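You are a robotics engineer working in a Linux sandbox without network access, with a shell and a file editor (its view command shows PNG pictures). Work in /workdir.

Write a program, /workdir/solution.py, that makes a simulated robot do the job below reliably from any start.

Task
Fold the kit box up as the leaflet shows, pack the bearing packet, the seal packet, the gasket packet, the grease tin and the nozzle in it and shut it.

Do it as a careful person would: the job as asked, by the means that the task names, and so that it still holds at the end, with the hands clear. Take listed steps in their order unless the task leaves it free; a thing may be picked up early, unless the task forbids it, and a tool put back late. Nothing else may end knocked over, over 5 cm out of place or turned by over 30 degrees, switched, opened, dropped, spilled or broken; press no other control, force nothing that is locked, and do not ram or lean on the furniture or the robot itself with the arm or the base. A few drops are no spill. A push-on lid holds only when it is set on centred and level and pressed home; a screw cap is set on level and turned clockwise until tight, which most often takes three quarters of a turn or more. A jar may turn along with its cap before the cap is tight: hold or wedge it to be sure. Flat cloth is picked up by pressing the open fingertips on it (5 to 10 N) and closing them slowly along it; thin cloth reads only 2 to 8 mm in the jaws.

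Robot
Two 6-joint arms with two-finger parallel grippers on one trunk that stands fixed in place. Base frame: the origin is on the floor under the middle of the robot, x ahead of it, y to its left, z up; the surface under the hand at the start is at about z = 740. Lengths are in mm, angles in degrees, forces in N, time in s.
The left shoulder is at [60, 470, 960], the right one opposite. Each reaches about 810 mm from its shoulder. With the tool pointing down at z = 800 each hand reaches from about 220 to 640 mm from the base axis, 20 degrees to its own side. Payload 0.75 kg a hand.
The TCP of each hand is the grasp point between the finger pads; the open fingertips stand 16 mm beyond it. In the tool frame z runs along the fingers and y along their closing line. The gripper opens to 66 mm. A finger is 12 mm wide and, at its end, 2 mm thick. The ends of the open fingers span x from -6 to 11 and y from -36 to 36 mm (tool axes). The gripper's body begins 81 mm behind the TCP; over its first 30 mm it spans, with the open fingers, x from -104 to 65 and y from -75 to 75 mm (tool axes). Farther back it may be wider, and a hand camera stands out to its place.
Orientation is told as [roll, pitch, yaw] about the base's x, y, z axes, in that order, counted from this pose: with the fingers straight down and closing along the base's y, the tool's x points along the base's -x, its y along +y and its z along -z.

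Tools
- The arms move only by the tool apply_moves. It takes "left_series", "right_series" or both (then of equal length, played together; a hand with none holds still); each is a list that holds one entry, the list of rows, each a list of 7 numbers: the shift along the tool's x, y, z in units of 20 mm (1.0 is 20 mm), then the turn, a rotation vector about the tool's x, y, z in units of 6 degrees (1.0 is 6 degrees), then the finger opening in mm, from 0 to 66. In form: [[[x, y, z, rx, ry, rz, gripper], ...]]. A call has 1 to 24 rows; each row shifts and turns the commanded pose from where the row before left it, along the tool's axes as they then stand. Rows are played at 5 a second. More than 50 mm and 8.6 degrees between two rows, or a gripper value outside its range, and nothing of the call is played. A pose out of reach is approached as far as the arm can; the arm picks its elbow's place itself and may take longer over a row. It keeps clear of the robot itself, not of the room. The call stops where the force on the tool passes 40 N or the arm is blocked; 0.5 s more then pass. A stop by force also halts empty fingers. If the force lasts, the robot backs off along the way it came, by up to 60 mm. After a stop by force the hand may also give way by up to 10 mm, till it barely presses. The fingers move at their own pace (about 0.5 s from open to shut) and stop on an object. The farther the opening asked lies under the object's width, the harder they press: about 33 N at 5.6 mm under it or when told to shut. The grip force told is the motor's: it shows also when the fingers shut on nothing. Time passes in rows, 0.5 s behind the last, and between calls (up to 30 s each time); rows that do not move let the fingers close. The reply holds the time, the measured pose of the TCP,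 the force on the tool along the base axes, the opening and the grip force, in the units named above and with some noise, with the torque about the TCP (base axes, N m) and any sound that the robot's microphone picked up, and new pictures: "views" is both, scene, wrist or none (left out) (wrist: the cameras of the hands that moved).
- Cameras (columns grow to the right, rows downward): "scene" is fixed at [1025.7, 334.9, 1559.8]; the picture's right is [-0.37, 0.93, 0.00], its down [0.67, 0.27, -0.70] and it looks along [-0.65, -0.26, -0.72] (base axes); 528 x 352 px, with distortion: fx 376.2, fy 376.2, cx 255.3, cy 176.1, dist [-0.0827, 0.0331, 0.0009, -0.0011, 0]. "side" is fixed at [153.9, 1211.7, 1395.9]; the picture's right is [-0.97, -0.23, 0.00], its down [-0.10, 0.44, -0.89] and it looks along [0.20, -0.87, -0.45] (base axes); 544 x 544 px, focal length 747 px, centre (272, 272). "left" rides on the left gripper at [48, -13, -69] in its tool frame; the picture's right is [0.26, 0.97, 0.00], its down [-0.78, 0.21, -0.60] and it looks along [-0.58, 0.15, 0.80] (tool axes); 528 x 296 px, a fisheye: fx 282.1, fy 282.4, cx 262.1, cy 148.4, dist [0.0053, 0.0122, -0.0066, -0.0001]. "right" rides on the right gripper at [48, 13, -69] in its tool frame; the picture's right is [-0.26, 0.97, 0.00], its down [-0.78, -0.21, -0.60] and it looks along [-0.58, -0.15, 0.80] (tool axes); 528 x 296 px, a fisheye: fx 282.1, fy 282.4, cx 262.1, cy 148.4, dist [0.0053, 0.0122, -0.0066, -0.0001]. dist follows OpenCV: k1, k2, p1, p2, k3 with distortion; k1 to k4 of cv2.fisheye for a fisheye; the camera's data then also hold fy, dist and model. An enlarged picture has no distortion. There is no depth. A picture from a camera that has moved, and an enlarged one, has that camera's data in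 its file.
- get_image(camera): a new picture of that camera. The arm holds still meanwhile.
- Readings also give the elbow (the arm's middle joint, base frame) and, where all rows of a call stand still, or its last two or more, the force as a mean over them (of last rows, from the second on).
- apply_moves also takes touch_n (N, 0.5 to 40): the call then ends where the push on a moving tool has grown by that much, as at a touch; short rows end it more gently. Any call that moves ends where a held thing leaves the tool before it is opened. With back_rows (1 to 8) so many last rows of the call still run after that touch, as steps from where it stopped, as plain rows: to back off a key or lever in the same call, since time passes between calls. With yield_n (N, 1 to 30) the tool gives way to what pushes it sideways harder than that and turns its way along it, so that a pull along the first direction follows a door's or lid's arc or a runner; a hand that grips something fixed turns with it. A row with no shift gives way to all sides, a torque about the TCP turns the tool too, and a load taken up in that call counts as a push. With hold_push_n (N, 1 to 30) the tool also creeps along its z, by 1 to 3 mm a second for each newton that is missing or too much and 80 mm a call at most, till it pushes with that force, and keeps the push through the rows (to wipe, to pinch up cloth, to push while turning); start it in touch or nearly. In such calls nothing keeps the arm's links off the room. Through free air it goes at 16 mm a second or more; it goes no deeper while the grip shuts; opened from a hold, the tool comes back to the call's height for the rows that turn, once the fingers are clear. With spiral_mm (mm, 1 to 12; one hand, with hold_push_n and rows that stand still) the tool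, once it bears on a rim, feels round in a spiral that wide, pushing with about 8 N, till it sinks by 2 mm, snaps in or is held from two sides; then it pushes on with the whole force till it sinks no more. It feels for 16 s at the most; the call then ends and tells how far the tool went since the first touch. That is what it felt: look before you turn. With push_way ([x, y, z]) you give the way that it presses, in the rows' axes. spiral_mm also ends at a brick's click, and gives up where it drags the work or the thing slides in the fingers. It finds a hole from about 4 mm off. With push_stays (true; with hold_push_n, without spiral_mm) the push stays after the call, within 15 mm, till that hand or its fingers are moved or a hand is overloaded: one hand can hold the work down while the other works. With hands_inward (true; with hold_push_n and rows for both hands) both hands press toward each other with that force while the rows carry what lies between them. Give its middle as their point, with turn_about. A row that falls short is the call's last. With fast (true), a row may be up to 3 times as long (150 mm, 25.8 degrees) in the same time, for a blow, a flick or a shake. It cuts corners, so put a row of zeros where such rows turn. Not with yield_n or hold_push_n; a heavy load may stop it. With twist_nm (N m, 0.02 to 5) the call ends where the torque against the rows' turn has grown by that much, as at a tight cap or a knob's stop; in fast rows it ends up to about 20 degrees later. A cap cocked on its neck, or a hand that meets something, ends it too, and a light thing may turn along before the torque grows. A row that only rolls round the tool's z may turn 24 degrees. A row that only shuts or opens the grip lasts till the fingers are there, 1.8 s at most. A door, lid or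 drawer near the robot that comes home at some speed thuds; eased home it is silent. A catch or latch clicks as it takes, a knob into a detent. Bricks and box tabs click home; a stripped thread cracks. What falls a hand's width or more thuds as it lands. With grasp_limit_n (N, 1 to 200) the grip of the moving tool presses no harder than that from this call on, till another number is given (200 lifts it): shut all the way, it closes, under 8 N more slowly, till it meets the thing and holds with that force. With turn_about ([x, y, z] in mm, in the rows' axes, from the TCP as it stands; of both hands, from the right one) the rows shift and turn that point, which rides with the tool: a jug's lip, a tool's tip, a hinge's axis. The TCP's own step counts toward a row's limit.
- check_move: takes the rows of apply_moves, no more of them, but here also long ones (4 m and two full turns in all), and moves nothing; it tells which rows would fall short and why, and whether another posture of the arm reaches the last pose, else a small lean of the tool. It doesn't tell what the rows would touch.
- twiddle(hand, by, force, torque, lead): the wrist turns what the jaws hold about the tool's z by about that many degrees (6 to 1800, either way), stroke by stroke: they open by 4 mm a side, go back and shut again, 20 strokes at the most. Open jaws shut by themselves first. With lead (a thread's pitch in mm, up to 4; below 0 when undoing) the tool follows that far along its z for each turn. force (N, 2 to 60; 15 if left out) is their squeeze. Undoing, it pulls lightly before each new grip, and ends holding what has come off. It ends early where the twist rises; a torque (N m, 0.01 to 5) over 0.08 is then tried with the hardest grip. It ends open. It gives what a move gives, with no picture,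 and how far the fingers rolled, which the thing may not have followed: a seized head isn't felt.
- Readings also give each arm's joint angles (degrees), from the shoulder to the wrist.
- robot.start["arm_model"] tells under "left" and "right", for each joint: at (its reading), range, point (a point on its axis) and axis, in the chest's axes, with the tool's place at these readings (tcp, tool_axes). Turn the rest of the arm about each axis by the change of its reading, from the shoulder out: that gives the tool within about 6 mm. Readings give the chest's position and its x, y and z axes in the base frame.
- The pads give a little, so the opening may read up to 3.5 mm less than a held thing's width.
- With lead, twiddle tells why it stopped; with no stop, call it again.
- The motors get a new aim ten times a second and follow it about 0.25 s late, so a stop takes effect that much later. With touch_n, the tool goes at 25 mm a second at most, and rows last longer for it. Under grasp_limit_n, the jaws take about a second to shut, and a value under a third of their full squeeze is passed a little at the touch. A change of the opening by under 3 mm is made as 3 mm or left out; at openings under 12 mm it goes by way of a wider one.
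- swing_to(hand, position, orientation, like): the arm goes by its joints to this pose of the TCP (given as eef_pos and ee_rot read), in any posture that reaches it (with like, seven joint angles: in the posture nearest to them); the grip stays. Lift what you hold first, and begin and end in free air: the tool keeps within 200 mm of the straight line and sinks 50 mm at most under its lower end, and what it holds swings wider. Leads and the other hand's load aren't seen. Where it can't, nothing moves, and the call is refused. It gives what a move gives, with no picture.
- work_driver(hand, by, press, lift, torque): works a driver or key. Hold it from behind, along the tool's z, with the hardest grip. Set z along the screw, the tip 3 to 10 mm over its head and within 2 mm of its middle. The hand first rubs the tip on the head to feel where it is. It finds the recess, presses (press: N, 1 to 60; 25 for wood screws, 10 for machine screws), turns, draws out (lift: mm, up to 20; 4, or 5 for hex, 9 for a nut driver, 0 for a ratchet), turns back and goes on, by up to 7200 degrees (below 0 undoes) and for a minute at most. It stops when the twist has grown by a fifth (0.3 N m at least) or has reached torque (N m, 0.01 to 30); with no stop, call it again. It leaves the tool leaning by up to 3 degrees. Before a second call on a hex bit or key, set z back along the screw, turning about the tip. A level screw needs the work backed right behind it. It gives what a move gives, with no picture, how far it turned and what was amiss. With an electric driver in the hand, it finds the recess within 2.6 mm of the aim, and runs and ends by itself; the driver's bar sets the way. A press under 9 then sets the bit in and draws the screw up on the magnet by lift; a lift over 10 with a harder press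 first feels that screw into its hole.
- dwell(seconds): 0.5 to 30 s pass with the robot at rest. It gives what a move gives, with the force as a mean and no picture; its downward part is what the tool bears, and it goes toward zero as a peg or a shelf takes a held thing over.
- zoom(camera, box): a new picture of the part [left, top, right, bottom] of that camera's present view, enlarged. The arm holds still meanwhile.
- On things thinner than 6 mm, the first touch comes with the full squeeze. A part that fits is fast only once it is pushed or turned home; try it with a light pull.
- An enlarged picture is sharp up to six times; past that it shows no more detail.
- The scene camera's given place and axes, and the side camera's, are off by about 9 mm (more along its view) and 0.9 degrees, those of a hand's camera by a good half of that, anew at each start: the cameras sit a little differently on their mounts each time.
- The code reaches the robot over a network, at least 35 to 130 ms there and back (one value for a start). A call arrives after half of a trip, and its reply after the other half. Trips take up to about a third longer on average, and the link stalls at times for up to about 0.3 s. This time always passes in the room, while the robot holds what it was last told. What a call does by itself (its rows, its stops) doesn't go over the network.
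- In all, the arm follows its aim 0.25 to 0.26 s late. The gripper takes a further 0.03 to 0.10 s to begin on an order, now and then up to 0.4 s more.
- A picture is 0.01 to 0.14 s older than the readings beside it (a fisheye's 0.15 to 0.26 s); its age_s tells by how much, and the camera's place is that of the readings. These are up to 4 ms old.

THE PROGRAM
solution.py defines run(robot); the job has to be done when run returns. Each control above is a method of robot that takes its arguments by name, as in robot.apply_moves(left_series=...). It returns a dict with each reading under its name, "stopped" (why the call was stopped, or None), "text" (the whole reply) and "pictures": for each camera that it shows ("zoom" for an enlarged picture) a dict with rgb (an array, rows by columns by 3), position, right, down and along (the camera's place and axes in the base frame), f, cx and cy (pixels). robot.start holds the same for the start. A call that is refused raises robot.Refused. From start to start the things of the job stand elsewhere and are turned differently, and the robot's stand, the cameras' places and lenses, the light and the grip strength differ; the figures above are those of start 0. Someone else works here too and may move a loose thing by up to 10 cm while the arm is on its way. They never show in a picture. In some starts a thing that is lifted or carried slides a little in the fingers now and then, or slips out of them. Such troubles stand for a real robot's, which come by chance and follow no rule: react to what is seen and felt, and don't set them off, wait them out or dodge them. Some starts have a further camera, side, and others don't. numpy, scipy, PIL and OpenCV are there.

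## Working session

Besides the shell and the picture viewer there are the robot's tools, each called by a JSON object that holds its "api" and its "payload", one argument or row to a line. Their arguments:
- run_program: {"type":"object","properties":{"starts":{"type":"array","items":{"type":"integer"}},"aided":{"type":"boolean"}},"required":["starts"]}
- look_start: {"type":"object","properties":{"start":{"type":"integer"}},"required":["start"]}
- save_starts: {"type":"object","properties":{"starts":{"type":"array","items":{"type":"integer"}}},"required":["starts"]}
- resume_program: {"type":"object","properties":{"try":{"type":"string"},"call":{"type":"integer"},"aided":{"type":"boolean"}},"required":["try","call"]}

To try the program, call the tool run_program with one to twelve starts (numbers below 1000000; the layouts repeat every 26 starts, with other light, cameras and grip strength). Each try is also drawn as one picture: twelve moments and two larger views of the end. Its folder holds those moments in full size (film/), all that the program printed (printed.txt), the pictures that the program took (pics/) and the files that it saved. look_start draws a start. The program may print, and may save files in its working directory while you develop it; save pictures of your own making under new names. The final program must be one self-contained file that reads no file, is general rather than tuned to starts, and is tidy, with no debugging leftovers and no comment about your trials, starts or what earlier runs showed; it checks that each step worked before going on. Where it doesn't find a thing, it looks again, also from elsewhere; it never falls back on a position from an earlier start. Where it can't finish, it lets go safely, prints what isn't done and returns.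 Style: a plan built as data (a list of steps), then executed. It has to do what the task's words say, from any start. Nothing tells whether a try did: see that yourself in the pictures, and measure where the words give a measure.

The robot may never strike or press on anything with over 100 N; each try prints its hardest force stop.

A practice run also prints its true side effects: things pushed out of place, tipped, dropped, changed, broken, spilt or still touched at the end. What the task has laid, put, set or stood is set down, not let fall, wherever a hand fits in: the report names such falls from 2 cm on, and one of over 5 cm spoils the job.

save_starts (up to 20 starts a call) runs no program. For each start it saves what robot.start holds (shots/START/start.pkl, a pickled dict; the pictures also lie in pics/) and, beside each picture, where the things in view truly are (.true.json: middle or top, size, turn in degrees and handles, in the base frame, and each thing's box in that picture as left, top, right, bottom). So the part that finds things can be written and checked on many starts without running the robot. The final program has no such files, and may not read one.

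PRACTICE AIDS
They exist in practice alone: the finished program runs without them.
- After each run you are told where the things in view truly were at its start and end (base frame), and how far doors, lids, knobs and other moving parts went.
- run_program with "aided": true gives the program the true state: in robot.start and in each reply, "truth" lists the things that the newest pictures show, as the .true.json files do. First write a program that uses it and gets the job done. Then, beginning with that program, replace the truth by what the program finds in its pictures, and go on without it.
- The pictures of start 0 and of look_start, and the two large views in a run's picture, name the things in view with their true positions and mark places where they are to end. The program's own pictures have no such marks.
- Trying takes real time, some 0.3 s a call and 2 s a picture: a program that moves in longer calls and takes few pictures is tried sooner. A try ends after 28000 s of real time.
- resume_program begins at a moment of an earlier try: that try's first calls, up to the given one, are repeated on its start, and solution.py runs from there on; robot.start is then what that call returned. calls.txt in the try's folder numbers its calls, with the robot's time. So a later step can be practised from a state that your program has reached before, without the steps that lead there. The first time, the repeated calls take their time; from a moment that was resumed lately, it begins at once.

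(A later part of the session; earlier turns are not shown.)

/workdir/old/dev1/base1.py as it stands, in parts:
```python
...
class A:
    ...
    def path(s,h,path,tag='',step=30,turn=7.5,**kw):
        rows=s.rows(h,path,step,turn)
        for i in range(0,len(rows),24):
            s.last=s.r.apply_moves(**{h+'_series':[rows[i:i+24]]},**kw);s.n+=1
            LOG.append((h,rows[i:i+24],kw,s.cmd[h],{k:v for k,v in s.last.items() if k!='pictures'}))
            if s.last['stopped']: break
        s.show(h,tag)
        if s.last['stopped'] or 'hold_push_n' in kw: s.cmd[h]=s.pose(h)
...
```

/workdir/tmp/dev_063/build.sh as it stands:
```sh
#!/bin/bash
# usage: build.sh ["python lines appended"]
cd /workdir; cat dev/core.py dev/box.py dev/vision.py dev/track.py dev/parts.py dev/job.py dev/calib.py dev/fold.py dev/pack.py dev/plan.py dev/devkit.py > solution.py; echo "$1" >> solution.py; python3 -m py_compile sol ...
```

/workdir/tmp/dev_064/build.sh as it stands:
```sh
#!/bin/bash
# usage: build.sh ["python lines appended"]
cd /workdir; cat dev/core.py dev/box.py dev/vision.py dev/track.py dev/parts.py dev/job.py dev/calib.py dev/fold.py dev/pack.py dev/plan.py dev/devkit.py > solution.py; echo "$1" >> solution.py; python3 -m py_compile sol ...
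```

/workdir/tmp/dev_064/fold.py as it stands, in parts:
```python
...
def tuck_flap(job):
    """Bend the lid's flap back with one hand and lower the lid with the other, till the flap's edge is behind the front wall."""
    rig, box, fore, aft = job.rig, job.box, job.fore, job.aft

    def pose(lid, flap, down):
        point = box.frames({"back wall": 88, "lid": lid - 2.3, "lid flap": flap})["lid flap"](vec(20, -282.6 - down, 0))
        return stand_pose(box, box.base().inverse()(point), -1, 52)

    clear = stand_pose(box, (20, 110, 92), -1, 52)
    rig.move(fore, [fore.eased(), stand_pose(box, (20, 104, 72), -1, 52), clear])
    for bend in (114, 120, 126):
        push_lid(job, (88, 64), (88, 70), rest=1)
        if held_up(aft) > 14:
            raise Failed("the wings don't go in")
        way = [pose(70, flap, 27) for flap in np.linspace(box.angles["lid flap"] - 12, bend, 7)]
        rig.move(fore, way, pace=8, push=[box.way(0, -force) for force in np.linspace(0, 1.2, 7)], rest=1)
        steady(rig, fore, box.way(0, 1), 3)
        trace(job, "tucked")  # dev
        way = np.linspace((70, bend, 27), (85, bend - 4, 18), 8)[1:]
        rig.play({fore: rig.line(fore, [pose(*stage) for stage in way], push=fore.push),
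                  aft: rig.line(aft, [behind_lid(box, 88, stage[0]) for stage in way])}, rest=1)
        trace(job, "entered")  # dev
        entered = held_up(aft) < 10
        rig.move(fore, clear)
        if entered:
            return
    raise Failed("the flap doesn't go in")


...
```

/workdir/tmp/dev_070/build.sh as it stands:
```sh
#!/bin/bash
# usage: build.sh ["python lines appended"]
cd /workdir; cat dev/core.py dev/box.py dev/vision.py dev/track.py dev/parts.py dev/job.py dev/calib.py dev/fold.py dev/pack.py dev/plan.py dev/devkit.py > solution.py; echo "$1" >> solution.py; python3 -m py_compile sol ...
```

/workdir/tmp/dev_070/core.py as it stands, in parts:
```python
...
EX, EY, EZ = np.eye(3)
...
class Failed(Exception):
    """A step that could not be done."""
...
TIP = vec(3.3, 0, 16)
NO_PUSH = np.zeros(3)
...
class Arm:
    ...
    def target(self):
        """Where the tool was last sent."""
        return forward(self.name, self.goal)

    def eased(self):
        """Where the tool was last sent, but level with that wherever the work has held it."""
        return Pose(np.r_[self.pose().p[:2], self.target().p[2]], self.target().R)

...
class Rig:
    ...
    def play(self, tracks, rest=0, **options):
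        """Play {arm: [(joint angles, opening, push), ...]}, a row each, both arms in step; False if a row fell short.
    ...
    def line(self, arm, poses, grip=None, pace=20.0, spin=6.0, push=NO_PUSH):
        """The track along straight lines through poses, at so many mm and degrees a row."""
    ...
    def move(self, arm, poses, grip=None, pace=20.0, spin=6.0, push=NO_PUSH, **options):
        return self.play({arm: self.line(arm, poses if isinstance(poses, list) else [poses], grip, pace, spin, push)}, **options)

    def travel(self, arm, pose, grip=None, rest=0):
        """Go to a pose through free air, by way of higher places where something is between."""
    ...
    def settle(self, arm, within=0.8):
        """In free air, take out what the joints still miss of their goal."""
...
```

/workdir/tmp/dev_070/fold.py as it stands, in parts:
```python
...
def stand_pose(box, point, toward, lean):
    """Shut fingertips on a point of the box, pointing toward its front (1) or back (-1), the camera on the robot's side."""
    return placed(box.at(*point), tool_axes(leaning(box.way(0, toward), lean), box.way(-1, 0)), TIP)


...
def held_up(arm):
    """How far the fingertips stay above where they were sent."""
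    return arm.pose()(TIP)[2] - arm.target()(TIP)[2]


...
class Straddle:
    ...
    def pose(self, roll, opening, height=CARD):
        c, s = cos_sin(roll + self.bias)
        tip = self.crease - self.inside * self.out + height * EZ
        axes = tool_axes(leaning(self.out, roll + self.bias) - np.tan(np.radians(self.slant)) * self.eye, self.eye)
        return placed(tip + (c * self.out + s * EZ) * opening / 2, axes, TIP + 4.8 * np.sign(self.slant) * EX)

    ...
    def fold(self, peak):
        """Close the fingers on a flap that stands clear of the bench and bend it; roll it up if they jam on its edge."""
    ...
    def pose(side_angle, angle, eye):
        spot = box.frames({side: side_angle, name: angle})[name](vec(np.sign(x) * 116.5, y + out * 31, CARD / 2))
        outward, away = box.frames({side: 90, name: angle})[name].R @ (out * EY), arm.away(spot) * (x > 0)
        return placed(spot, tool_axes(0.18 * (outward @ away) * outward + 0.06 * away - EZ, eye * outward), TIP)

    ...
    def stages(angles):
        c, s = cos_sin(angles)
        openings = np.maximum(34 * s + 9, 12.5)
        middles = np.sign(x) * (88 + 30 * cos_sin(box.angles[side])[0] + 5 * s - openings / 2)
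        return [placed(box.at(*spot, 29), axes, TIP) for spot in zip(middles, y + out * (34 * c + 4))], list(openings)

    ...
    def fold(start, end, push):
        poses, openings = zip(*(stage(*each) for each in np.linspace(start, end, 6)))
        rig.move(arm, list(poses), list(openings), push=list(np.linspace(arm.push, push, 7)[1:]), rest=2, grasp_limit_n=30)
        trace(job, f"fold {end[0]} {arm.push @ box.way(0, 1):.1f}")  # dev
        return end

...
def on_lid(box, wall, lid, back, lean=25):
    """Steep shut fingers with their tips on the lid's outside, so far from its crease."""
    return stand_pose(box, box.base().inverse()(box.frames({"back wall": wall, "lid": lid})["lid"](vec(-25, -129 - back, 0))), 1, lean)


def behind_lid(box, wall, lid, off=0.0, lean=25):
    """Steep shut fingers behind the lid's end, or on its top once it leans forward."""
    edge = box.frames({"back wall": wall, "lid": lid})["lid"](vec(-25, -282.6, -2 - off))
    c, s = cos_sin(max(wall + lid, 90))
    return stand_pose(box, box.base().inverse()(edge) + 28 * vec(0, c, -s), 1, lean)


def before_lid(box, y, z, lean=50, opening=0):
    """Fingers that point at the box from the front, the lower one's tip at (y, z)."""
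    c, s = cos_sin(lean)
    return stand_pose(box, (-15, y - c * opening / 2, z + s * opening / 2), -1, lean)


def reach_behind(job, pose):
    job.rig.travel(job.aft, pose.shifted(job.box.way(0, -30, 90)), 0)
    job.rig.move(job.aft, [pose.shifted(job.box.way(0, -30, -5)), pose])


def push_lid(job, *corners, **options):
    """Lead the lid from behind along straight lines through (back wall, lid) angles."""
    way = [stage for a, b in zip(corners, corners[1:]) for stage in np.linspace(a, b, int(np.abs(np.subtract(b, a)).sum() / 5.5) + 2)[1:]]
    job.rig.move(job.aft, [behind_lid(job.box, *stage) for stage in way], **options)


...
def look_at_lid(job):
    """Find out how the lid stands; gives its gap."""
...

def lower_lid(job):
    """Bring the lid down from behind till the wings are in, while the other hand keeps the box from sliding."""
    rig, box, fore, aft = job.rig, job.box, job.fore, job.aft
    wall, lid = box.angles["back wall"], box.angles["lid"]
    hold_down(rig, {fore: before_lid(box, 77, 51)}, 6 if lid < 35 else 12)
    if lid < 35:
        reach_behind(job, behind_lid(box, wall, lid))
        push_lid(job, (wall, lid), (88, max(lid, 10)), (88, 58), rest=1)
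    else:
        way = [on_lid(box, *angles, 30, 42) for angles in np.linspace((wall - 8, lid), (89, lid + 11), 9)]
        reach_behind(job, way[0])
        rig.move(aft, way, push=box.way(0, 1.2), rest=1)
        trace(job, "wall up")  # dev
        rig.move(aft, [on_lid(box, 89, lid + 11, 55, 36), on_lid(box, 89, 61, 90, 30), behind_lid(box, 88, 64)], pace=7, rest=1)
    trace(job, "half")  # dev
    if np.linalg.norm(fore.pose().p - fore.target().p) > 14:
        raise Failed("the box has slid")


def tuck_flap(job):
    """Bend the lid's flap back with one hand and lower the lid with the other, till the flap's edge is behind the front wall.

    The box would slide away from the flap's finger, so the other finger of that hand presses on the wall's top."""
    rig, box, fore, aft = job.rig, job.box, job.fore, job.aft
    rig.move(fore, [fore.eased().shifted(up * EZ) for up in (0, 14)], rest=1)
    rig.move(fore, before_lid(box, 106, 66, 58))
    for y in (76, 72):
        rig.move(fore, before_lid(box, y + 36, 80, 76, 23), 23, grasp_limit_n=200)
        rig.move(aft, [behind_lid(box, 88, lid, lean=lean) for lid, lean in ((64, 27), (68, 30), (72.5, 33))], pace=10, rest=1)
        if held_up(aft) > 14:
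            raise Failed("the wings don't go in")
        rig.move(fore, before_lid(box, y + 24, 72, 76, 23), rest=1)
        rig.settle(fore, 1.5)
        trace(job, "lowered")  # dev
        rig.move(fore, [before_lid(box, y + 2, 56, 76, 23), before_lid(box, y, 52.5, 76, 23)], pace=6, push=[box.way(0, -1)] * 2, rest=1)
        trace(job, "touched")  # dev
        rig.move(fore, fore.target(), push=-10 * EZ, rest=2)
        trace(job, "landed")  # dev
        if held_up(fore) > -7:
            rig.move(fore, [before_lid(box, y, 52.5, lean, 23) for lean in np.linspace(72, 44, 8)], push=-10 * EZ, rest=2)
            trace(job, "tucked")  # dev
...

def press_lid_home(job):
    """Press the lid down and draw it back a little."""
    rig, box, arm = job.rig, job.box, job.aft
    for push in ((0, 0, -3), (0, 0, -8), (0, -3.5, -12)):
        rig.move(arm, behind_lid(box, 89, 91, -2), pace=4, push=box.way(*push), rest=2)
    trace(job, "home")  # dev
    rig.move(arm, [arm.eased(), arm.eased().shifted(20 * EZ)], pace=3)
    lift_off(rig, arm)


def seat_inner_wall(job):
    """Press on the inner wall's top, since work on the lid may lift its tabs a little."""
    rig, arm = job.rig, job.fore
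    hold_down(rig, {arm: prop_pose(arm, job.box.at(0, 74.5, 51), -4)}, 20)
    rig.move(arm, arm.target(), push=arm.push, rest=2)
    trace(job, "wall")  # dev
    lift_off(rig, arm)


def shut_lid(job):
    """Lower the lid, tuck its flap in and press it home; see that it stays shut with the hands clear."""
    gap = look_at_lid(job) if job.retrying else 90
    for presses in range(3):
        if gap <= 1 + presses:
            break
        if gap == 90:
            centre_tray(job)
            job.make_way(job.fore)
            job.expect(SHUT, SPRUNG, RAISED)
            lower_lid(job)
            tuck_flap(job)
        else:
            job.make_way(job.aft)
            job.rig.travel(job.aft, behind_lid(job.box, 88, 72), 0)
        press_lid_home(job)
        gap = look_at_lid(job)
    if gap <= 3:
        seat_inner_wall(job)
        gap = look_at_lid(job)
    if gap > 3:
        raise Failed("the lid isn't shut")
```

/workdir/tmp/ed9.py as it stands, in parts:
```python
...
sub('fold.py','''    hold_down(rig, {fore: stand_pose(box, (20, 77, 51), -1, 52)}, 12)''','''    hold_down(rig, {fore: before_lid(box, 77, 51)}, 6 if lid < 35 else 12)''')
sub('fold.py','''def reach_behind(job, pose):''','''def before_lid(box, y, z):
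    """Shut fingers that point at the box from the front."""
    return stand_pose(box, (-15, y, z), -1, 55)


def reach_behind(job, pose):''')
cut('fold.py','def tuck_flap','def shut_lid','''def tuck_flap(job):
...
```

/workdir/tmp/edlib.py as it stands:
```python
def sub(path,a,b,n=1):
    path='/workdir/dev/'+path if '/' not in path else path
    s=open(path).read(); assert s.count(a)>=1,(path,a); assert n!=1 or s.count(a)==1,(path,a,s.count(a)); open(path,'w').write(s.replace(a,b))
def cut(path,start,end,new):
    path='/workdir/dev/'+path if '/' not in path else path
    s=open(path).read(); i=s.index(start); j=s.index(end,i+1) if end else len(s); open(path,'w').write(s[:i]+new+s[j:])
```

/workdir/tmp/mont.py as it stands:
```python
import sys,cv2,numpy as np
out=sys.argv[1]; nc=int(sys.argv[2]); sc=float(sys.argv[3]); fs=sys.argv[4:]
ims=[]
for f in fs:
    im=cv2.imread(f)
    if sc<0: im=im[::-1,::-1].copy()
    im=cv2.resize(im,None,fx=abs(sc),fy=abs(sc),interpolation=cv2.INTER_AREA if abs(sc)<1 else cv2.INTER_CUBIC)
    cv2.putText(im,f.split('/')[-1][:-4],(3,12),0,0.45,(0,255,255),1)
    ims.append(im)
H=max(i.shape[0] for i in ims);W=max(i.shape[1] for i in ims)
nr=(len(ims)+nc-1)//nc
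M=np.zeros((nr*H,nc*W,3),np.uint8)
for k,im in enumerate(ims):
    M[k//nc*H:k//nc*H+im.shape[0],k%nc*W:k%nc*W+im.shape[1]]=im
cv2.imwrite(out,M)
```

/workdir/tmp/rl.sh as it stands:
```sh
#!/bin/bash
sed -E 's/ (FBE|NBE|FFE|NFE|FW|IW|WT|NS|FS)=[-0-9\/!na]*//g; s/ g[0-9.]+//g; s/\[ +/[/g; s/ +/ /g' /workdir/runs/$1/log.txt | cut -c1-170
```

View /workdir/tmp/m.png

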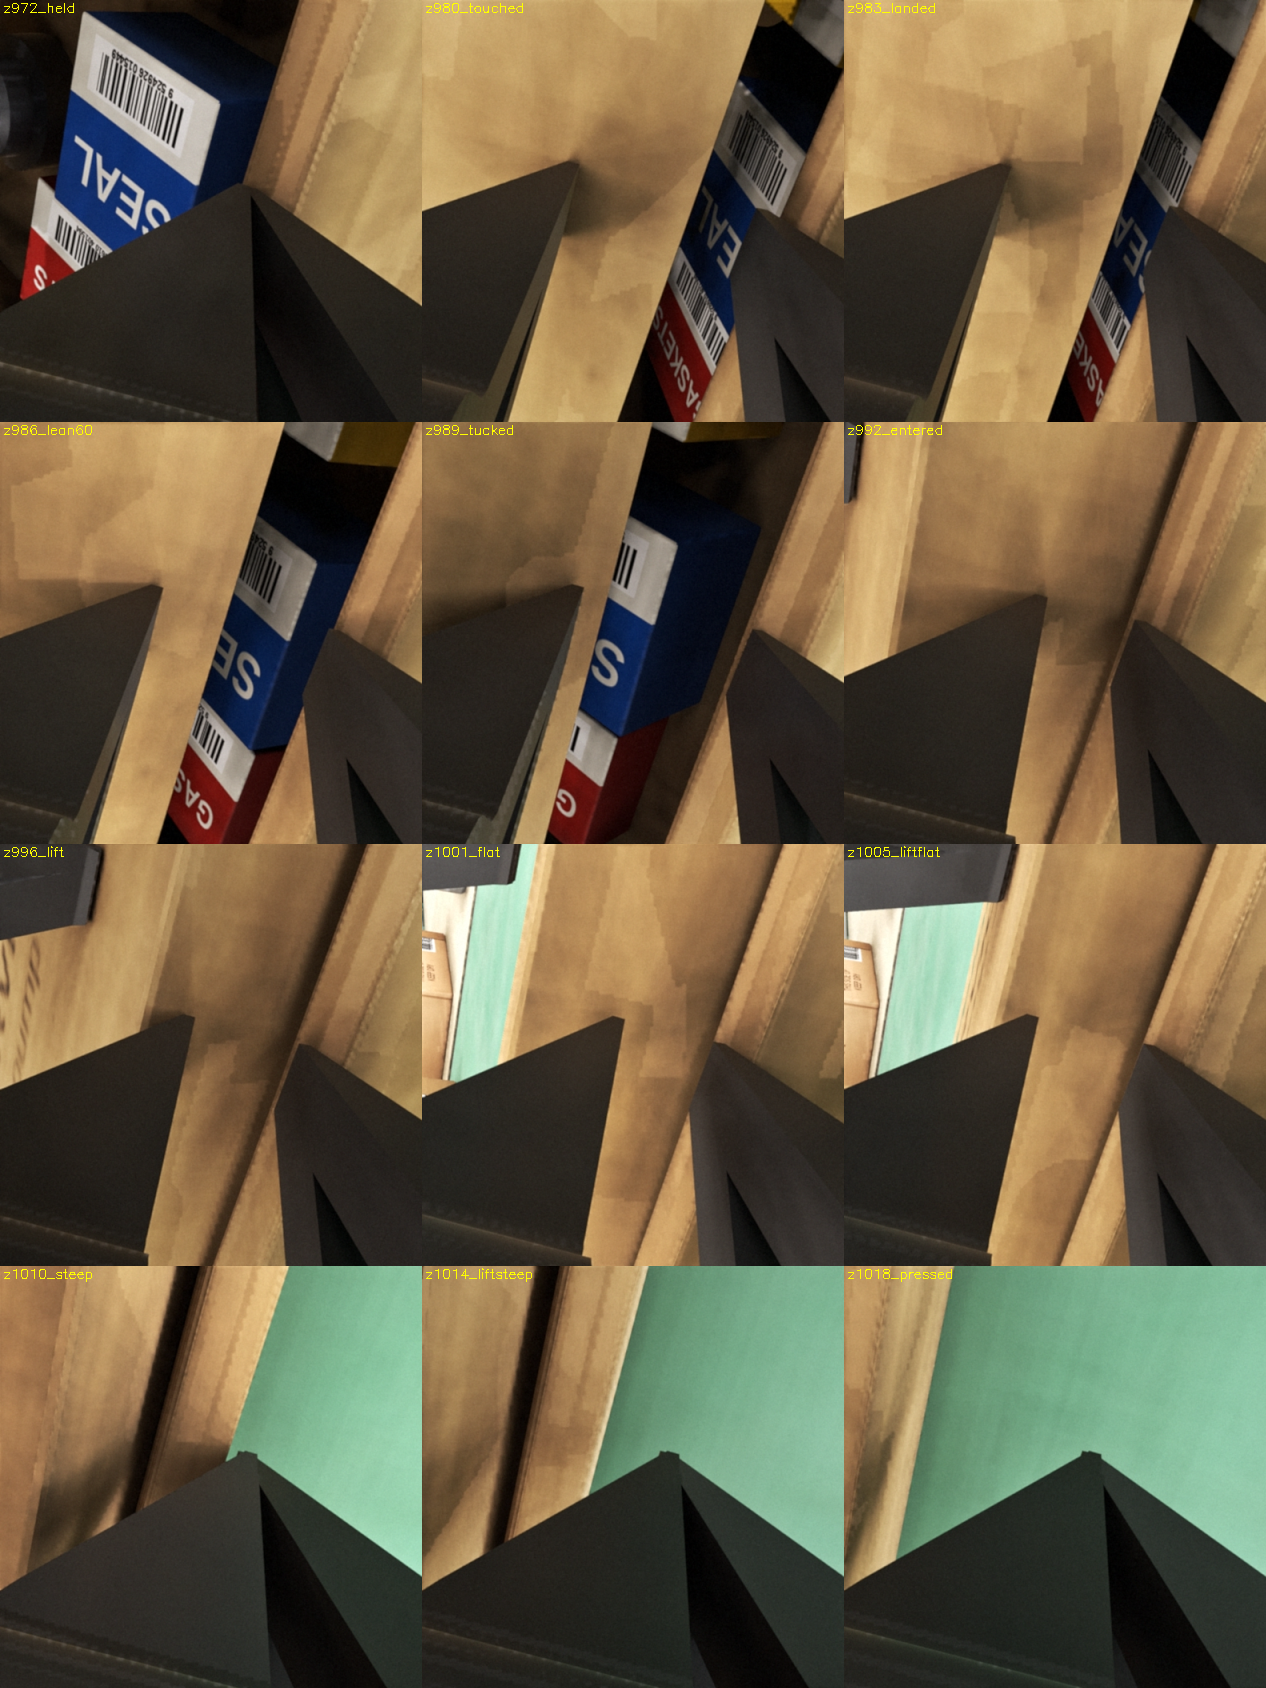

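```bash
cd /workdir
F='s/(NS|FS|NFE|FFE|NBE|FBE|Nw|Fw|IW|FW)=[-0-9]+ //g; s/ g[0-9.]+//g'
for r in 065_start3 066_start3; do echo $r; sed -E "$F" runs/$r/log.txt | cut -c1-130 | head -14; done; for s in 3 8 6 14; do echo 064 $s; awk '/^== 24/{p=1} p' runs/064_start$s/log.txt | sed -E "$F" | cut -c1-130 | head -6; done
```

```text
065_start3
RESUMED 064_start3 24
970  ~ half [400   2  -4] LID=55 FL=60 WT=85 | l [-12  76  52] e[ 1 -2  1] w0.0 r [-22  19 121] e[ 1 -2 -1] w0.0
973  ~ clear [400   2  -4] LID=55 FL=60 WT=85 | l [-13 118 100] e[1 1 0] w0.6 r [-22  19 121] e[ 1 -1 -1] w0.0
975  ~ lowered [400   2  -4] LID=70 FL=60 WT=85 | l [-13 118 100] e[1 1 0] w0.6 r [-24  35  93] e[0 0 0] w0.0
977  ~ tucked [400  -2  -4] LID=77 FL=87 WT=85 | l [-10  71  78] e[4 3 1] w0.4 r [-24  39  92] e[ 0 -1 -2] w0.0
979  ~ both (78, 63, 64, 3) [399  -9  -5] LID=79 FL=88 WT=85 | l [-14  72  66] e[ 0 -3  2] w0.3 r [-26  55  88] e[-2  5  5] w0.0
981  ~ both (81, 64, 59, 3) [399  -9  -5] LID=76 FL=93 WT=85 | l [-14  73  61] e[ 0 -3  2] w0.1 r [-26  58  87] e[-2  7 11] w0.0
983  ~ both (84, 78, 60, 0) [400  -8  -5] LID=75 FL=94 WT=85 | l [-15  90  60] e[1 1 0] w0.6 r [-26  59  87] e[-1  8 17] w0.0
985  ~ both (78, 63, 64, 4.5) [398 -18  -5] LID=80 FL=91 WT=85 | l [-26  71  65] e[-12 -12   1] w0.4 r [-26  62  87] e[-2  4  4] w
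987  ~ both (81, 64, 59, 4.5) [398 -20  -5] LID=81 FL=91 WT=85 | l [-27  72  62] e[-13 -15   3] w0.6 r [-29  70  81] e[-5  8  5] w
989  ~ both (84, 78, 60, 0) [398 -22  -5] LID=83 FL=91 WT=85 | l [-15 104  60] e[-1  1  0] w0.6 r [-29  72  74] e[-5  7  4] w0.0
994  ~ home [400 -30  -5] LID=90 FL=89 WT=85 | l [-19 159  92] e[-1  1  0] w0.6 r [-28  76  51] e[-2  0  1] w0.0
1002 look l [400 -31  -4] e [0.4 0.9 0.1] 0.84  BW=86/87 LID=92/90 FL=71/89!
   lid 0.83 2.0
066_start3
RESUMED 064_start3 24
970  ~ half [400   2  -4] LID=55 FL=60 WT=85 | l [-12  76  52] e[ 2 -2  1] w0.0 r [-22  19 121] e[ 1 -1 -2] w0.0
979  ~ lowered [400   2  -4] BW=90 LID=70 FL=60 WT=85 | l [-14  97  86] e[-1 -1  3] w22.5 r [-24  35  93] e[-1 -1 -1] w0.0
981  ~ touched [400   2  -4] LID=76 FL=85 WT=85 | l [-13  73  67] e[ 0 -1  3] w22.5 r [-24  34  93] e[-1 -1 -2] w0.0
983  ~ landed [400   1  -4] LID=78 FL=88 WT=85 | l [-13  73  63] e[ 1 -2 -1] w20.4 r [-24  35  92] e[-1 -1 -2] w0.0
985  ~ tucked [401   2  -4] LID=76 FL=108 WT=81 | l [-15  71  59] e[ 0  3 -2] w21.6 r [-25  33  92] e[ 0 -2 -3] w0.0
987  ~ entered [401   2  -4] LID=83 FL=91 WT=81 | l [-13  76  58] e[1 2 0] w11.1 r [-24  41  75] e[1 0 3] w0.0
990  ~ left [401   2  -4] LID=83 FL=91 WT=81 | l [-15 124  92] e[0 1 1] w13.0 r [-24  42  75] e[1 0 3] w0.0
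994  ~ home [401   1  -4] LID=95 FL=85 WT=81 | l [-16 125  92] e[-1  2  2] w13.0 r [-25  41  45] e[-1 -4 -5] w0.0
1002 look l [401  -1  -3] e [0.9 0.5 0.5] 0.89  WT=87/81! IW=92/98! BW=85/88 LID=94/95 FL=71/85!
   lid 0.87 -3.0
== 25 @1003 81s take the hands clear
END @1005 85s cpu 6
064 3
== 24 @962 1695s shut the lid
970  ~ half [400   3  -4] LID=54 FL=60 WT=86 | l [25 75 52] e[ 3 -3  1] w0.0 r [-22  17 121] e[ 1 -2 -1] w0.0
976  ~ tucked [412  22  -7] LID=68 FL=70 WT=85 | l [26 67 73] e[ 17  29 -12] w0.0 r [-19   0 100] e[ 16 -10   0] w0.0
978  ~ entered [410  20  -8] LID=67 FL=75 WT=86 | l [26 75 52] e[17 26 -4] w0.0 r [-19  13  89] e[15 -7 21] w0.0
984  ~ tucked [413  20  -8] LID=68 FL=66 WT=85 | l [25 67 73] e[ 18  30 -12] w0.0 r [-16  -2  99] e[ 20 -13  -1] w0.0
   !! 985 stopped in row 8 (right hand): the force on the tool passed its limit at 40 N (the readings are from after the stop); th
064 8
== 24 @995 1752s shut the lid
1003  ~ half [387  -3  -3] LID=54 FL=66 WT=88 | l [22 76 51] e[ 1 -2  0] w0.0 r [-23  19 123] e[ 1 -1  1] w0.0
1009  ~ tucked [400  10  -3] LID=69 FL=72 WT=86 | l [22 69 71] e[ 13  23 -14] w0.0 r [-24  12 103] e[13 -8  3] w0.0
1011  ~ entered [398   9  -4] LID=68 FL=78 WT=89 | l [23 76 51] e[13 20 -5] w0.0 r [-23  25  90] e[12 -5 22] w0.0
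1017  ~ tucked [401  13  -5] LID=68 FL=69 WT=88 | l [22 69 70] e[ 16  28 -15] w0.0 r [-23   7 100] e[15 -8  1] w0.0
1019  ~ entered [398  12  -6] LID=68 FL=73 WT=90 | l [23 75 51] e[15 24 -5] w0.0 r [-22  17  89] e[14 -8 21] w0.0
064 6
064 14
== 24 @1126 1949s shut the lid
1134  ~ half [398   4  -3] LID=54 FL=60 WT=86 | l [25 76 51] e[ 2 -2  0] w0.0 r [-20  19 122] e[ 3 -2  0] w0.0
1138  ~ tucked [398  -1  -5] LID=73 FL=87 WT=86 | l [23 68 84] e[ 3  2 -1] w0.0 r [-22  38 100] e[2 1 1] w0.0
1140  ~ entered [398   0  -6] LID=74 FL=89 WT=86 | l [21 78 56] e[3 5 0] w0.0 r [-21  50  86] e[ 4  5 19] w0.0
1144  ~ tucked [398  -3  -8] LID=74 FL=84 WT=85 | l [19 69 85] e[ 2  3 -1] w0.0 r [-25  39 100] e[2 1 1] w0.0
1146  ~ entered [398  -2 -10] LID=75 FL=85 WT=85 | l [16 81 54] e[ 2  7 -2] w0.0 r [-25  51  85] e[ 4  5 18] w0.0
```

```bash
cd /workdir
python3 - <<'E'
import sys;sys.path.insert(0,'tmp')
from edlib import *
f='dev/fold.py'
cut(f,'def before_lid(','def reach_behind(','''def before_lid(box, y, z):
    """Shut fingers that point at the box from the front, their tips at (y, z)."""
    return stand_pose(box, (-15, y, z), -1, 48)


''')
cut(f,'def lower_lid(','def press_lid_home(','''def lower_lid(job):
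    """Bring the lid down from behind till the wings are in, while the other hand stands on the bench as a stop for the box."""
    rig, box, fore, aft = job.rig, job.box, job.fore, job.aft
    wall, lid = box.angles["back wall"], box.angles["lid"]
    rig.travel(fore, before_lid(box, 105, 60), 0)
    rig.move(fore, before_lid(box, 89, 10), rest=1)
    rig.settle(fore, 1.5)
    rig.move(fore, [before_lid(box, 89, 1.5)] * 2, pace=4, push=[NO_PUSH, -10 * EZ])
    if lid < 35:
        reach_behind(job, behind_lid(box, wall, lid))
        push_lid(job, (wall, lid), (88, max(lid, 10)), (88, 58), rest=1)
    else:
        way = [on_lid(box, *angles, 30, 42) for angles in np.linspace((wall - 8, lid), (89, lid + 11), 9)]
        reach_behind(job, way[0])
        rig.move(aft, way, push=box.way(0, 1.2), rest=1)
        trace(job, "wall up")  # dev
        rig.move(aft, [on_lid(box, 89, lid + 11, 55, 36), on_lid(box, 89, 61, 90, 30), behind_lid(box, 88, 64)], pace=7, rest=1)
    trace(job, "half")  # dev
    if np.linalg.norm(fore.pose().p - fore.target().p) > 14:
        raise Failed("the box has slid")
    rig.move(fore, [fore.eased(), before_lid(box, 100, 16), before_lid(box, 112, 70)])


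def tuck_flap(job):
    """Use the fingers as a shoehorn: carry the flap's edge back over the front wall, then lower the lid so that it slides in.

    Pushed at its very edge, the flap bends before the box slides."""
    rig, box, fore, aft = job.rig, job.box, job.fore, job.aft

    def both(*stages, **options):
        way = [stage for a, b in zip(stages, stages[1:]) for stage in np.linspace(a, b, 4)[1:]]
        rig.play({fore: rig.line(fore, [before_lid(box, y, z) for y, z, _ in way], push=box.way(0, -0.6)),
                  aft: rig.line(aft, [behind_lid(box, 88, lid, lean=33) for _, _, lid in way])}, **options)

    for depth in (59, 53):
        rig.move(fore, [before_lid(box, 112, 84), before_lid(box, 104, 80)], rest=1)
        rig.settle(fore, 1.5)
        rig.move(aft, [behind_lid(box, 88, lid, lean=lean) for lid, lean in ((64, 27), (68, 30), (71, 33))], pace=10, rest=1)
        trace(job, "lowered")  # dev
        if held_up(aft) > 14:
            raise Failed("the wings don't go in")
        both((104, 80, 71), (92, 73, 71), (82, 65, 71), (72, 59, 70.5), (depth, 54.5, 70), rest=1)
        trace(job, "tucked")  # dev
        both((depth, 54.5, 70), (depth, 53.5, 74), (depth, 53.5, 78), (depth + 2, 54, 81), rest=1)
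        trace(job, "entered")  # dev
        both((depth + 2, 54, 81), (69, 57, 83.5), (82, 62, 83.5), (125, 85, 83.5))
        trace(job, "left")  # dev
        if aft.pose()(TIP)[2] < behind_lid(box, 88, 83)(TIP)[2] + 8:
            return
        rig.move(aft, behind_lid(box, 88, 68, lean=30), pace=10)
    raise Failed("the flap doesn't go in")


''')
cut(f,'def seat_inner_wall(','def shut_lid(','')
sub(f,'''    if gap <= 3:
        seat_inner_wall(job)
        gap = look_at_lid(job)
''','')
E
cat > tmp/exp73.py <<'E'
RESUME=("064_start3",24);STOP_AT=25
plain_trace=trace
def trace(job,tag,*cams):
    plain_trace(job,tag,*cams);spy=job.rig.robot
    if tag in('lowered','tucked','entered','left'):
        r=spy.zoom(camera=job.fore.name,box=[150,30,350,170])
        cv2.imwrite(f'z{spy.n:04d}_{tag}.png',r['pictures']['zoom']['rgb'][...,::-1])
E
dev/build.sh "$(cat tmp/exp73.py)"
```

```text
(no output)
```

{"api": "resume_program", "payload": {
  "try": "064_start3",
  "call": 962,
  "aided": true
}}

```text
start 3: the program ran to its end; ended at 2185 s after 38 calls; force stops 0; side effects: none; picture: runs/073_start3/film.png
truly, at the start (base frame, mm): kit box middle [424.0, 19.0, 741.0], turned -178.0 degrees; bearing packet middle [369.0, 285.0, 754.0], turned 129.0 degrees; kit box inside top [424.0, 18.0, 743.0], turned -178.0 degrees; seal packet middle [592.0, 396.0, 753.0], turned -67.0 degrees; gasket packet middle [522.0, 373.0, 749.0], turned -116.0 degrees; grease tin middle [415.0, -393.0, 751.0], turned -133.0 degrees; nozzle middle [500.0, -419.0, 755.0], turned 162.0 degrees; kit box inner wall middle [419.0, 178.0, 741.0], turned to 0.0 degrees (shut 90.0, open 0.0); kit box wall top middle [420.0, 151.0, 741.0], turned to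 -0.0 degrees (shut 90.0, open 0.0); kit box front wall middle [421.0, 125.0, 741.0], turned to -0.0 degrees (shut 90.0, open 0.0); kit box right front ear middle [311.0, 124.0, 741.0], turned to -0.0 degrees (shut 90.0, open 0.0); kit box left front ear middle [531.0, 130.0, 741.0], turned to -0.0 degrees (shut 90.0, open 0.0); kit box right back ear middle [317.0, -88.0, 741.0], turned to 0.0 degrees (shut 90.0, open 0.0); kit box right lid wing middle [330.0, -192.0, 741.0], turned to 0.0 degrees (shut 90.0, open 0.0); kit box right side middle [314.0, 16.0, 741.0], turned to 0.0 degrees (shut 90.0, open 0.0); kit box back wall middle [427.0, -86.0, 741.0], turned to -0.0 degrees (shut 90.0, open 0.0)
truly, at the end (base frame, mm): kit box middle [399.0, 2.0, 741.0], turned 177.0 degrees; bearing packet middle [347.0, 25.0, 757.0], turned 177.0 degrees; kit box inside top [399.0, 0.0, 743.0], turned 177.0 degrees; kit box wall top middle [403.0, 80.0, 789.0], turned to 84.8 degrees (shut 90.0, open 0.0); kit box front wall middle [403.0, 84.0, 765.0], turned to 89.4 degrees (shut 90.0, open 0.0); kit box inner wall middle [403.0, 76.0, 766.0], turned to 94.3 degrees (shut 90.0, open 0.0); kit box lid flap middle [403.0, 72.0, 763.0], turned to 84.7 degrees (shut 90.0, open 0.0); kit box left side middle [485.0, -3.0, 765.0], turned to 89.7 degrees (shut 90.0, open 0.0); kit box left lid wing middle [480.0, -7.0, 767.0], turned to 91.8 degrees (shut 90.0, open 0.0); kit box lid middle [398.0, -5.0, 785.0], turned to 95.0 degrees (shut 90.0, open 0.0); kit box right lid wing middle [316.0, 2.0, 767.0], turned to 88.3 degrees (shut 90.0, open 0.0); kit box right side middle [312.0, 7.0, 765.0], turned to 89.7 degrees (shut 90.0, open 0.0); kit box back wall middle [394.0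, -81.0, 765.0], turned to 87.5 degrees (shut 90.0, open 0.0); kit box right back ear middle [334.0, -73.0, 765.0], turned to 89.5 degrees (shut 90.0, open 0.0); kit box leaflet middle [766.0, -95.0, 873.0], turned -76.0 degrees
truly, parts that move: kit box inner wall turns from 90 (shut) to 0 (open) degrees: 0 at the start, 0 to 94.3 on the way, 94.3 at the end; kit box wall top turns from 90 (shut) to 0 (open) degrees: -0 at the start, -0 to 84.9 on the way, 84.8 at the end; kit box front wall turns from 90 (shut) to 0 (open) degrees: -0 at the start, -0 to 89.4 on the way, 89.4 at the end; kit box right front ear turns from 90 (shut) to 0 (open) degrees: -0 at the start, -0 to -0 on the way, -0 at the end; kit box left front ear turns from 90 (shut) to 0 (open) degrees: -0 at the start, -0 to -0 on the way, -0 at the end; kit box right back ear turns from 90 (shut) to 0 (open) degrees: 0 at the start, 0 to 89.5 on the way, 89.5 at the end; kit box right lid wing turns from 90 (shut) to 0 (open) degrees: 0 at the start, 0 to 88.5 on the way, 88.3 at the end; kit box right side turns from 90 (shut) to 0 (open) degrees: 0 at the start, 0 to 89.7 on the way, 89.7 at the end
The box is folded, packed and shut.
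```

```bash
cd /workdir; sed -E 's/(NS|FS|NFE|FFE|NBE|FBE|Nw|Fw|IW|FW)=[-0-9]+ //g; s/ g[0-9.]+//g' runs/073_start3/log.txt | cut -c1-150; python3 tmp/mont.py tmp/m2.png 4 0.6 $(ls runs/073_start3/z* | head -8)
```

```text
RESUMED 064_start3 24
970  ~ half [399   3  -4] LID=55 FL=60 WT=85 | l [-11  89   2] e[1 0 1] w0.0 r [-21  18 121] e[ 1 -1 -2] w0.0
977  ~ lowered [399   3  -4] BW=90 LID=68 FL=60 WT=85 | l [-11 105  82] e[2 1 2] w0.6 r [-24  33  97] e[-2  0  0] w0.0
980  ~ tucked [399   3  -4] LID=73 FL=104 WT=85 | l [-12  60  56] e[1 1 1] w0.4 r [-23  30  98] e[-1 -2 -2] w0.0
983  ~ entered [401   3  -4] LID=74 FL=112 WT=85 | l [-15  65  48] e[ 0  4 -6] w0.0 r [-23  42  84] e[2 3 8] w0.0
986  ~ left [401   4  -4] LID=82 FL=93 WT=85 | l [-14 123  87] e[ 0 -1  2] w0.6 r [-23  41  73] e[2 1 2] w0.0
991  ~ home [400   3  -4] LID=95 FL=85 WT=85 | l [-15 124  87] e[-1 -1  2] w0.6 r [-24  40  45] e[ 0 -4 -5] w0.0
999 look l [401   1  -4] e [0.4 0.3 0. ] 0.89  BW=85/88 LID=95/95 FL=71/85!
   lid 0.87 -3.0
STOP 25 call 1000
END @1000 76s cpu 7
```

View /workdir/tmp/m2.png

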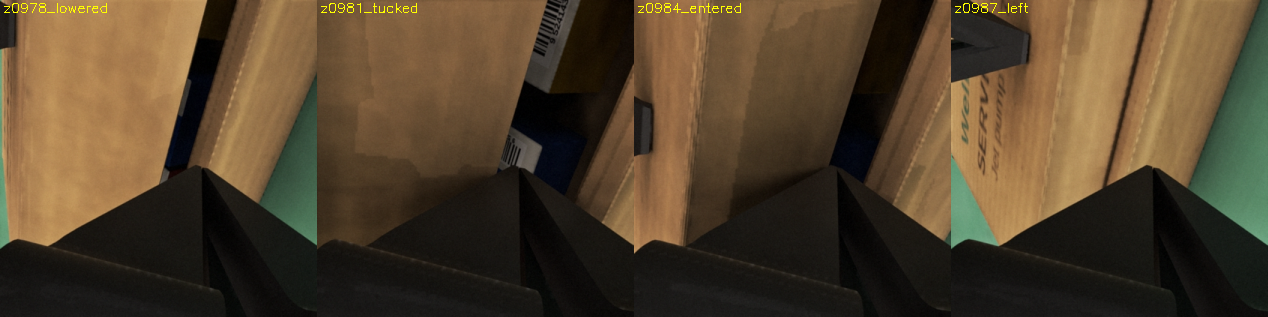

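```bash
cd /workdir
python3 - <<'E'
import sys;sys.path.insert(0,'tmp')
from edlib import *
f='dev/fold.py'
sub(f,'''    return stand_pose(box, (-15, y, z), -1, 48)''','''    return stand_pose(box, (-15, y, z), -1, 38)''')
cut(f,'    def both(*stages','def press_lid_home(','''    def both(*stages, force=0, rest=1):
        """Lead both hands through stages of (the fingertips' y, their z, the lid's angle), the lid pressed against the fingers."""
        way = [stage for a, b in zip(stages, stages[1:]) for stage in np.linspace(a, b, 4)[1:]]
        rig.play({fore: rig.line(fore, [before_lid(box, y, z) for y, z, _ in way], push=box.way(0, -0.6, force)),
                  aft: rig.line(aft, [behind_lid(box, 88, lid, lean=38) for _, _, lid in way], push=-force * EZ)}, rest)

    for y in (61, 55):
        rig.move(fore, [before_lid(box, 112, 84), before_lid(box, 104, 80)], rest=1)
        rig.settle(fore, 1.5)
        rig.move(aft, [behind_lid(box, 88, lid, lean=lean) for lid, lean in ((64, 29), (68, 34), (71, 38))], pace=10, rest=1)
        trace(job, "lowered")  # dev
        if held_up(aft) > 14:
            raise Failed("the wings don't go in")
        both((104, 80, 71), (93, 73, 71), (83, 65, 71), (73, 59, 70.5), (y, 55, 70))
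        trace(job, "tucked")  # dev
        both((y, 55, 70), (y, 54, 75), (y + 1, 53, 79), force=2.5)
        trace(job, "entered")  # dev
        if held_up(aft) > 4:
            both((y + 1, 53, 79), (y + 1, 53, 80), force=6, rest=2)
            trace(job, "pressed")  # dev
        both((y + 1, 54, 80), (68, 56, 83.5), (82, 63, 83.5), (125, 85, 83.5), rest=0)
        trace(job, "left")  # dev
        if held_up(aft) < 9:
            return
        rig.move(aft, behind_lid(box, 88, 66, lean=30), pace=10)
    raise Failed("the flap doesn't go in")


''')
E
sed -i "s/'entered','left'/'entered','pressed','left'/" tmp/exp73.py
dev/build.sh "$(cat tmp/exp73.py)"
```

```text
(no output)
```

{"api": "resume_program", "payload": {
  "try": "064_start3",
  "call": 962,
  "aided": true
}}

```text
start 3: the program ran to its end; ended at 2180 s after 35 calls; force stops 0; side effects: none; picture: runs/074_start3/film.png
truly, at the start (base frame, mm): kit box middle [424.0, 19.0, 741.0], turned -178.0 degrees; bearing packet middle [369.0, 285.0, 754.0], turned 129.0 degrees; kit box inside top [424.0, 18.0, 743.0], turned -178.0 degrees; seal packet middle [592.0, 396.0, 753.0], turned -67.0 degrees; gasket packet middle [522.0, 373.0, 749.0], turned -116.0 degrees; grease tin middle [415.0, -393.0, 751.0], turned -133.0 degrees; nozzle middle [500.0, -419.0, 755.0], turned 162.0 degrees; kit box inner wall middle [419.0, 178.0, 741.0], turned to 0.0 degrees (shut 90.0, open 0.0); kit box wall top middle [420.0, 151.0, 741.0], turned to -0.0 degrees (shut 90.0, open 0.0); kit box front wall middle [421.0, 125.0, 741.0], turned to -0.0 degrees (shut 90.0, open 0.0); kit box right front ear middle [311.0, 124.0, 741.0], turned to -0.0 degrees (shut 90.0, open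 0.0); kit box left front ear middle [531.0, 130.0, 741.0], turned to -0.0 degrees (shut 90.0, open 0.0); kit box right back ear middle [317.0, -88.0, 741.0], turned to 0.0 degrees (shut 90.0, open 0.0); kit box right lid wing middle [330.0, -192.0, 741.0], turned to 0.0 degrees (shut 90.0, open 0.0); kit box right side middle [314.0, 16.0, 741.0], turned to 0.0 degrees (shut 90.0, open 0.0); kit box back wall middle [427.0, -86.0, 741.0], turned to -0.0 degrees (shut 90.0, open 0.0)
truly, at the end (base frame, mm): kit box middle [398.0, 1.0, 741.0], turned 177.0 degrees; bearing packet middle [347.0, 25.0, 757.0], turned 177.0 degrees; kit box inside top [398.0, -1.0, 743.0], turned 177.0 degrees; kit box wall top middle [403.0, 79.0, 789.0], turned to 84.8 degrees (shut 90.0, open 0.0); kit box front wall middle [403.0, 83.0, 765.0], turned to 89.4 degrees (shut 90.0, open 0.0); kit box inner wall middle [402.0, 76.0, 766.0], turned to 94.2 degrees (shut 90.0, open 0.0); kit box lid flap middle [402.0, 71.0, 763.0], turned to 84.7 degrees (shut 90.0, open 0.0); kit box left side middle [485.0, -4.0, 765.0], turned to 89.7 degrees (shut 90.0, open 0.0); kit box left lid wing middle [479.0, -8.0, 767.0], turned to 92.0 degrees (shut 90.0, open 0.0); kit box lid middle [398.0, -6.0, 785.0], turned to 95.0 degrees (shut 90.0, open 0.0); kit box right lid wing middle [315.0, 1.0, 767.0], turned to 88.3 degrees (shut 90.0, open 0.0); kit box right side middle [312.0, 6.0, 765.0], turned to 89.7 degrees (shut 90.0, open 0.0); kit box back wall middle [393.0, -82.0, 765.0], turned to 87.5 degrees (shut 90.0, open 0.0); kit box right back ear middle [334.0, -74.0, 765.0], turned to 89.5 degrees (shut 90.0, open 0.0); kit box leaflet middle [766.0, -95.0, 873.0], turned -76.0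 degrees
truly, parts that move: kit box inner wall turns from 90 (shut) to 0 (open) degrees: 0 at the start, 0 to 94.2 on the way, 94.2 at the end; kit box wall top turns from 90 (shut) to 0 (open) degrees: -0 at the start, -0 to 84.9 on the way, 84.8 at the end; kit box front wall turns from 90 (shut) to 0 (open) degrees: -0 at the start, -0 to 89.4 on the way, 89.4 at the end; kit box right front ear turns from 90 (shut) to 0 (open) degrees: -0 at the start, -0 to -0 on the way, -0 at the end; kit box left front ear turns from 90 (shut) to 0 (open) degrees: -0 at the start, -0 to -0 on the way, -0 at the end; kit box right back ear turns from 90 (shut) to 0 (open) degrees: 0 at the start, 0 to 89.5 on the way, 89.5 at the end; kit box right lid wing turns from 90 (shut) to 0 (open) degrees: 0 at the start, 0 to 88.5 on the way, 88.3 at the end; kit box right side turns from 90 (shut) to 0 (open) degrees: 0 at the start, 0 to 89.7 on the way, 89.7 at the end
The box is folded, packed and shut.
```

```bash
cd /workdir; sed -E 's/(NS|FS|NFE|FFE|NBE|FBE|Nw|Fw|IW|FW)=[-0-9]+ //g; s/ g[0-9.]+//g' runs/074_start3/log.txt | cut -c1-150; python3 tmp/mont.py tmp/m2.png 4 0.6 $(ls runs/074_start3/z* | head -8)
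```

```text
RESUMED 064_start3 24
970  ~ half [400   4  -4] LID=54 FL=60 WT=85 | l [-11  87   2] e[ 2 -1  1] w0.0 r [-22  16 120] e[ 1 -2 -2] w0.0
974  ~ lowered [400   4  -4] BW=90 LID=68 FL=60 WT=85 | l [-12 102  80] e[ 2 -1  0] w0.6 r [-23  32  97] e[0 1 0] w0.0
977  ~ tucked [400   3  -4] LID=74 FL=106 WT=85 | l [-13  61  55] e[1 0 0] w0.4 r [-24  30  97] e[ 0 -2 -3] w0.0
980  ~ entered [400   3  -4] LID=77 FL=117 WT=85 | l [-13  62  53] e[1 0 0] w0.1 r [-24  38  80] e[ 0  0 -1] w0.0
983  ~ left [400   3  -4] LID=80 FL=96 WT=85 | l [-14 122  86] e[-1 -3  1] w0.6 r [-23  41  73] e[0 1 2] w0.0
988  ~ home [400   2  -4] LID=95 FL=85 WT=85 | l [-15 124  85] e[-2 -2  0] w0.6 r [-24  39  45] e[ 0 -5 -5] w0.0
996 look l [400   0  -4] e [ 0.8  0.3 -0. ] 0.89  BW=85/88 LID=95/95 FL=71/85!
   lid 0.87 -3.0
STOP 25 call 997
END @997 71s cpu 7
```

```bash
cd /workdir
python3 - <<'E'
import sys;sys.path.insert(0,'tmp')
from edlib import *
f='dev/fold.py'
sub(f,'''both((y + 1, 54, 80), (68, 56, 83.5), (82, 63, 83.5), (125, 85, 83.5), rest=0)''','''both((y + 1, 54, 80), (67, 55, 84.5), (82, 63, 84.5), (125, 85, 84.5), rest=0)''')
sub(f,'held_up(aft) < 9','held_up(aft) < 10')
E
cat > tmp/exp75.py <<'E'
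RESUME=("064_start3",24);STOP_AT=25
real_tuck=tuck_flap;count=[0]
def tuck_flap(job):
    count[0]+=1
    if count[0]==1:
        job.rig.move(job.fore,before_lid(job.box,130,80))
        job.rig.move(job.aft,[behind_lid(job.box,88,lid,lean=30) for lid in (64,70,76,82)],pace=10,rest=2);trace(job,'forced')
        raise Failed('forced')
    real_tuck(job)
    if count[0]==2: raise Failed('forced after entering')
E
dev/build.sh "$(cat tmp/exp75.py)"
```

```text
(no output)
```

{"api": "resume_program", "payload": {
  "try": "064_start3",
  "call": 962,
  "aided": true
}}

```text
start 3: the program ran to its end; ended at 2427 s after 112 calls; force stops 0; side effects: none; picture: runs/075_start3/film.png
truly, at the start (base frame, mm): kit box middle [424.0, 19.0, 741.0], turned -178.0 degrees; bearing packet middle [369.0, 285.0, 754.0], turned 129.0 degrees; kit box inside top [424.0, 18.0, 743.0], turned -178.0 degrees; seal packet middle [592.0, 396.0, 753.0], turned -67.0 degrees; gasket packet middle [522.0, 373.0, 749.0], turned -116.0 degrees; grease tin middle [415.0, -393.0, 751.0], turned -133.0 degrees; nozzle middle [500.0, -419.0, 755.0], turned 162.0 degrees; kit box inner wall middle [419.0, 178.0, 741.0], turned to 0.0 degrees (shut 90.0, open 0.0); kit box wall top middle [420.0, 151.0, 741.0], turned to -0.0 degrees (shut 90.0, open 0.0); kit box front wall middle [421.0, 125.0, 741.0], turned to -0.0 degrees (shut 90.0, open 0.0); kit box right front ear middle [311.0, 124.0, 741.0], turned to -0.0 degrees (shut 90.0, open 0.0); kit box left front ear middle [531.0, 130.0, 741.0], turned to -0.0 degrees (shut 90.0, open 0.0); kit box right back ear middle [317.0, -88.0, 741.0], turned to 0.0 degrees (shut 90.0, open 0.0); kit box right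 lid wing middle [330.0, -192.0, 741.0], turned to 0.0 degrees (shut 90.0, open 0.0); kit box right side middle [314.0, 16.0, 741.0], turned to 0.0 degrees (shut 90.0, open 0.0); kit box back wall middle [427.0, -86.0, 741.0], turned to -0.0 degrees (shut 90.0, open 0.0)
truly, at the end (base frame, mm): kit box middle [401.0, -2.0, 741.0], turned 176.0 degrees; bearing packet middle [349.0, 23.0, 757.0], turned 176.0 degrees; kit box inside top [400.0, -4.0, 743.0], turned 176.0 degrees; kit box wall top middle [406.0, 76.0, 789.0], turned to 84.8 degrees (shut 90.0, open 0.0); kit box front wall middle [406.0, 79.0, 765.0], turned to 89.4 degrees (shut 90.0, open 0.0); kit box inner wall middle [406.0, 72.0, 766.0], turned to 94.3 degrees (shut 90.0, open 0.0); kit box lid flap middle [405.0, 68.0, 763.0], turned to 84.7 degrees (shut 90.0, open 0.0); kit box left side middle [487.0, -8.0, 765.0], turned to 89.7 degrees (shut 90.0, open 0.0); kit box left lid wing middle [482.0, -13.0, 767.0], turned to 91.4 degrees (shut 90.0, open 0.0); kit box lid middle [400.0, -9.0, 785.0], turned to 95.0 degrees (shut 90.0, open 0.0); kit box right side middle [314.0, 3.0, 765.0], turned to 89.7 degrees (shut 90.0, open 0.0); kit box right lid wing middle [318.0, -2.0, 767.0], turned to 88.3 degrees (shut 90.0, open 0.0); kit box right back ear middle [335.0, -77.0, 765.0], turned to 89.5 degrees (shut 90.0, open 0.0); kit box back wall middle [395.0, -85.0, 765.0], turned to 87.5 degrees (shut 90.0, open 0.0); kit box leaflet middle [766.0, -95.0, 873.0], turned -76.0 degrees
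truly, parts that move: kit box inner wall turns from 90 (shut) to 0 (open) degrees: 0 at the start, 0 to 94.3 on the way, 94.3 at the end; kit box wall top turns from 90 (shut) to 0 (open) degrees: -0 at the start, -0 to 84.9 on the way, 84.8 at the end; kit box front wall turns from 90 (shut) to 0 (open) degrees: -0 at the start, -0 to 89.4 on the way, 89.4 at the end; kit box right front ear turns from 90 (shut) to 0 (open) degrees: -0 at the start, -0 to -0 on the way, -0 at the end; kit box left front ear turns from 90 (shut) to 0 (open) degrees: -0 at the start, -0 to -0 on the way, -0 at the end; kit box right back ear turns from 90 (shut) to 0 (open) degrees: 0 at the start, 0 to 89.6 on the way, 89.5 at the end; kit box right lid wing turns from 90 (shut) to 0 (open) degrees: 0 at the start, 0 to 88.5 on the way, 88.3 at the end; kit box right side turns from 90 (shut) to 0 (open) degrees: 0 at the start, 0 to 89.7 on the way, 89.7 at the end
shut the lid: forced
shut the lid: forced after entering
The box is folded, packed and shut.
```

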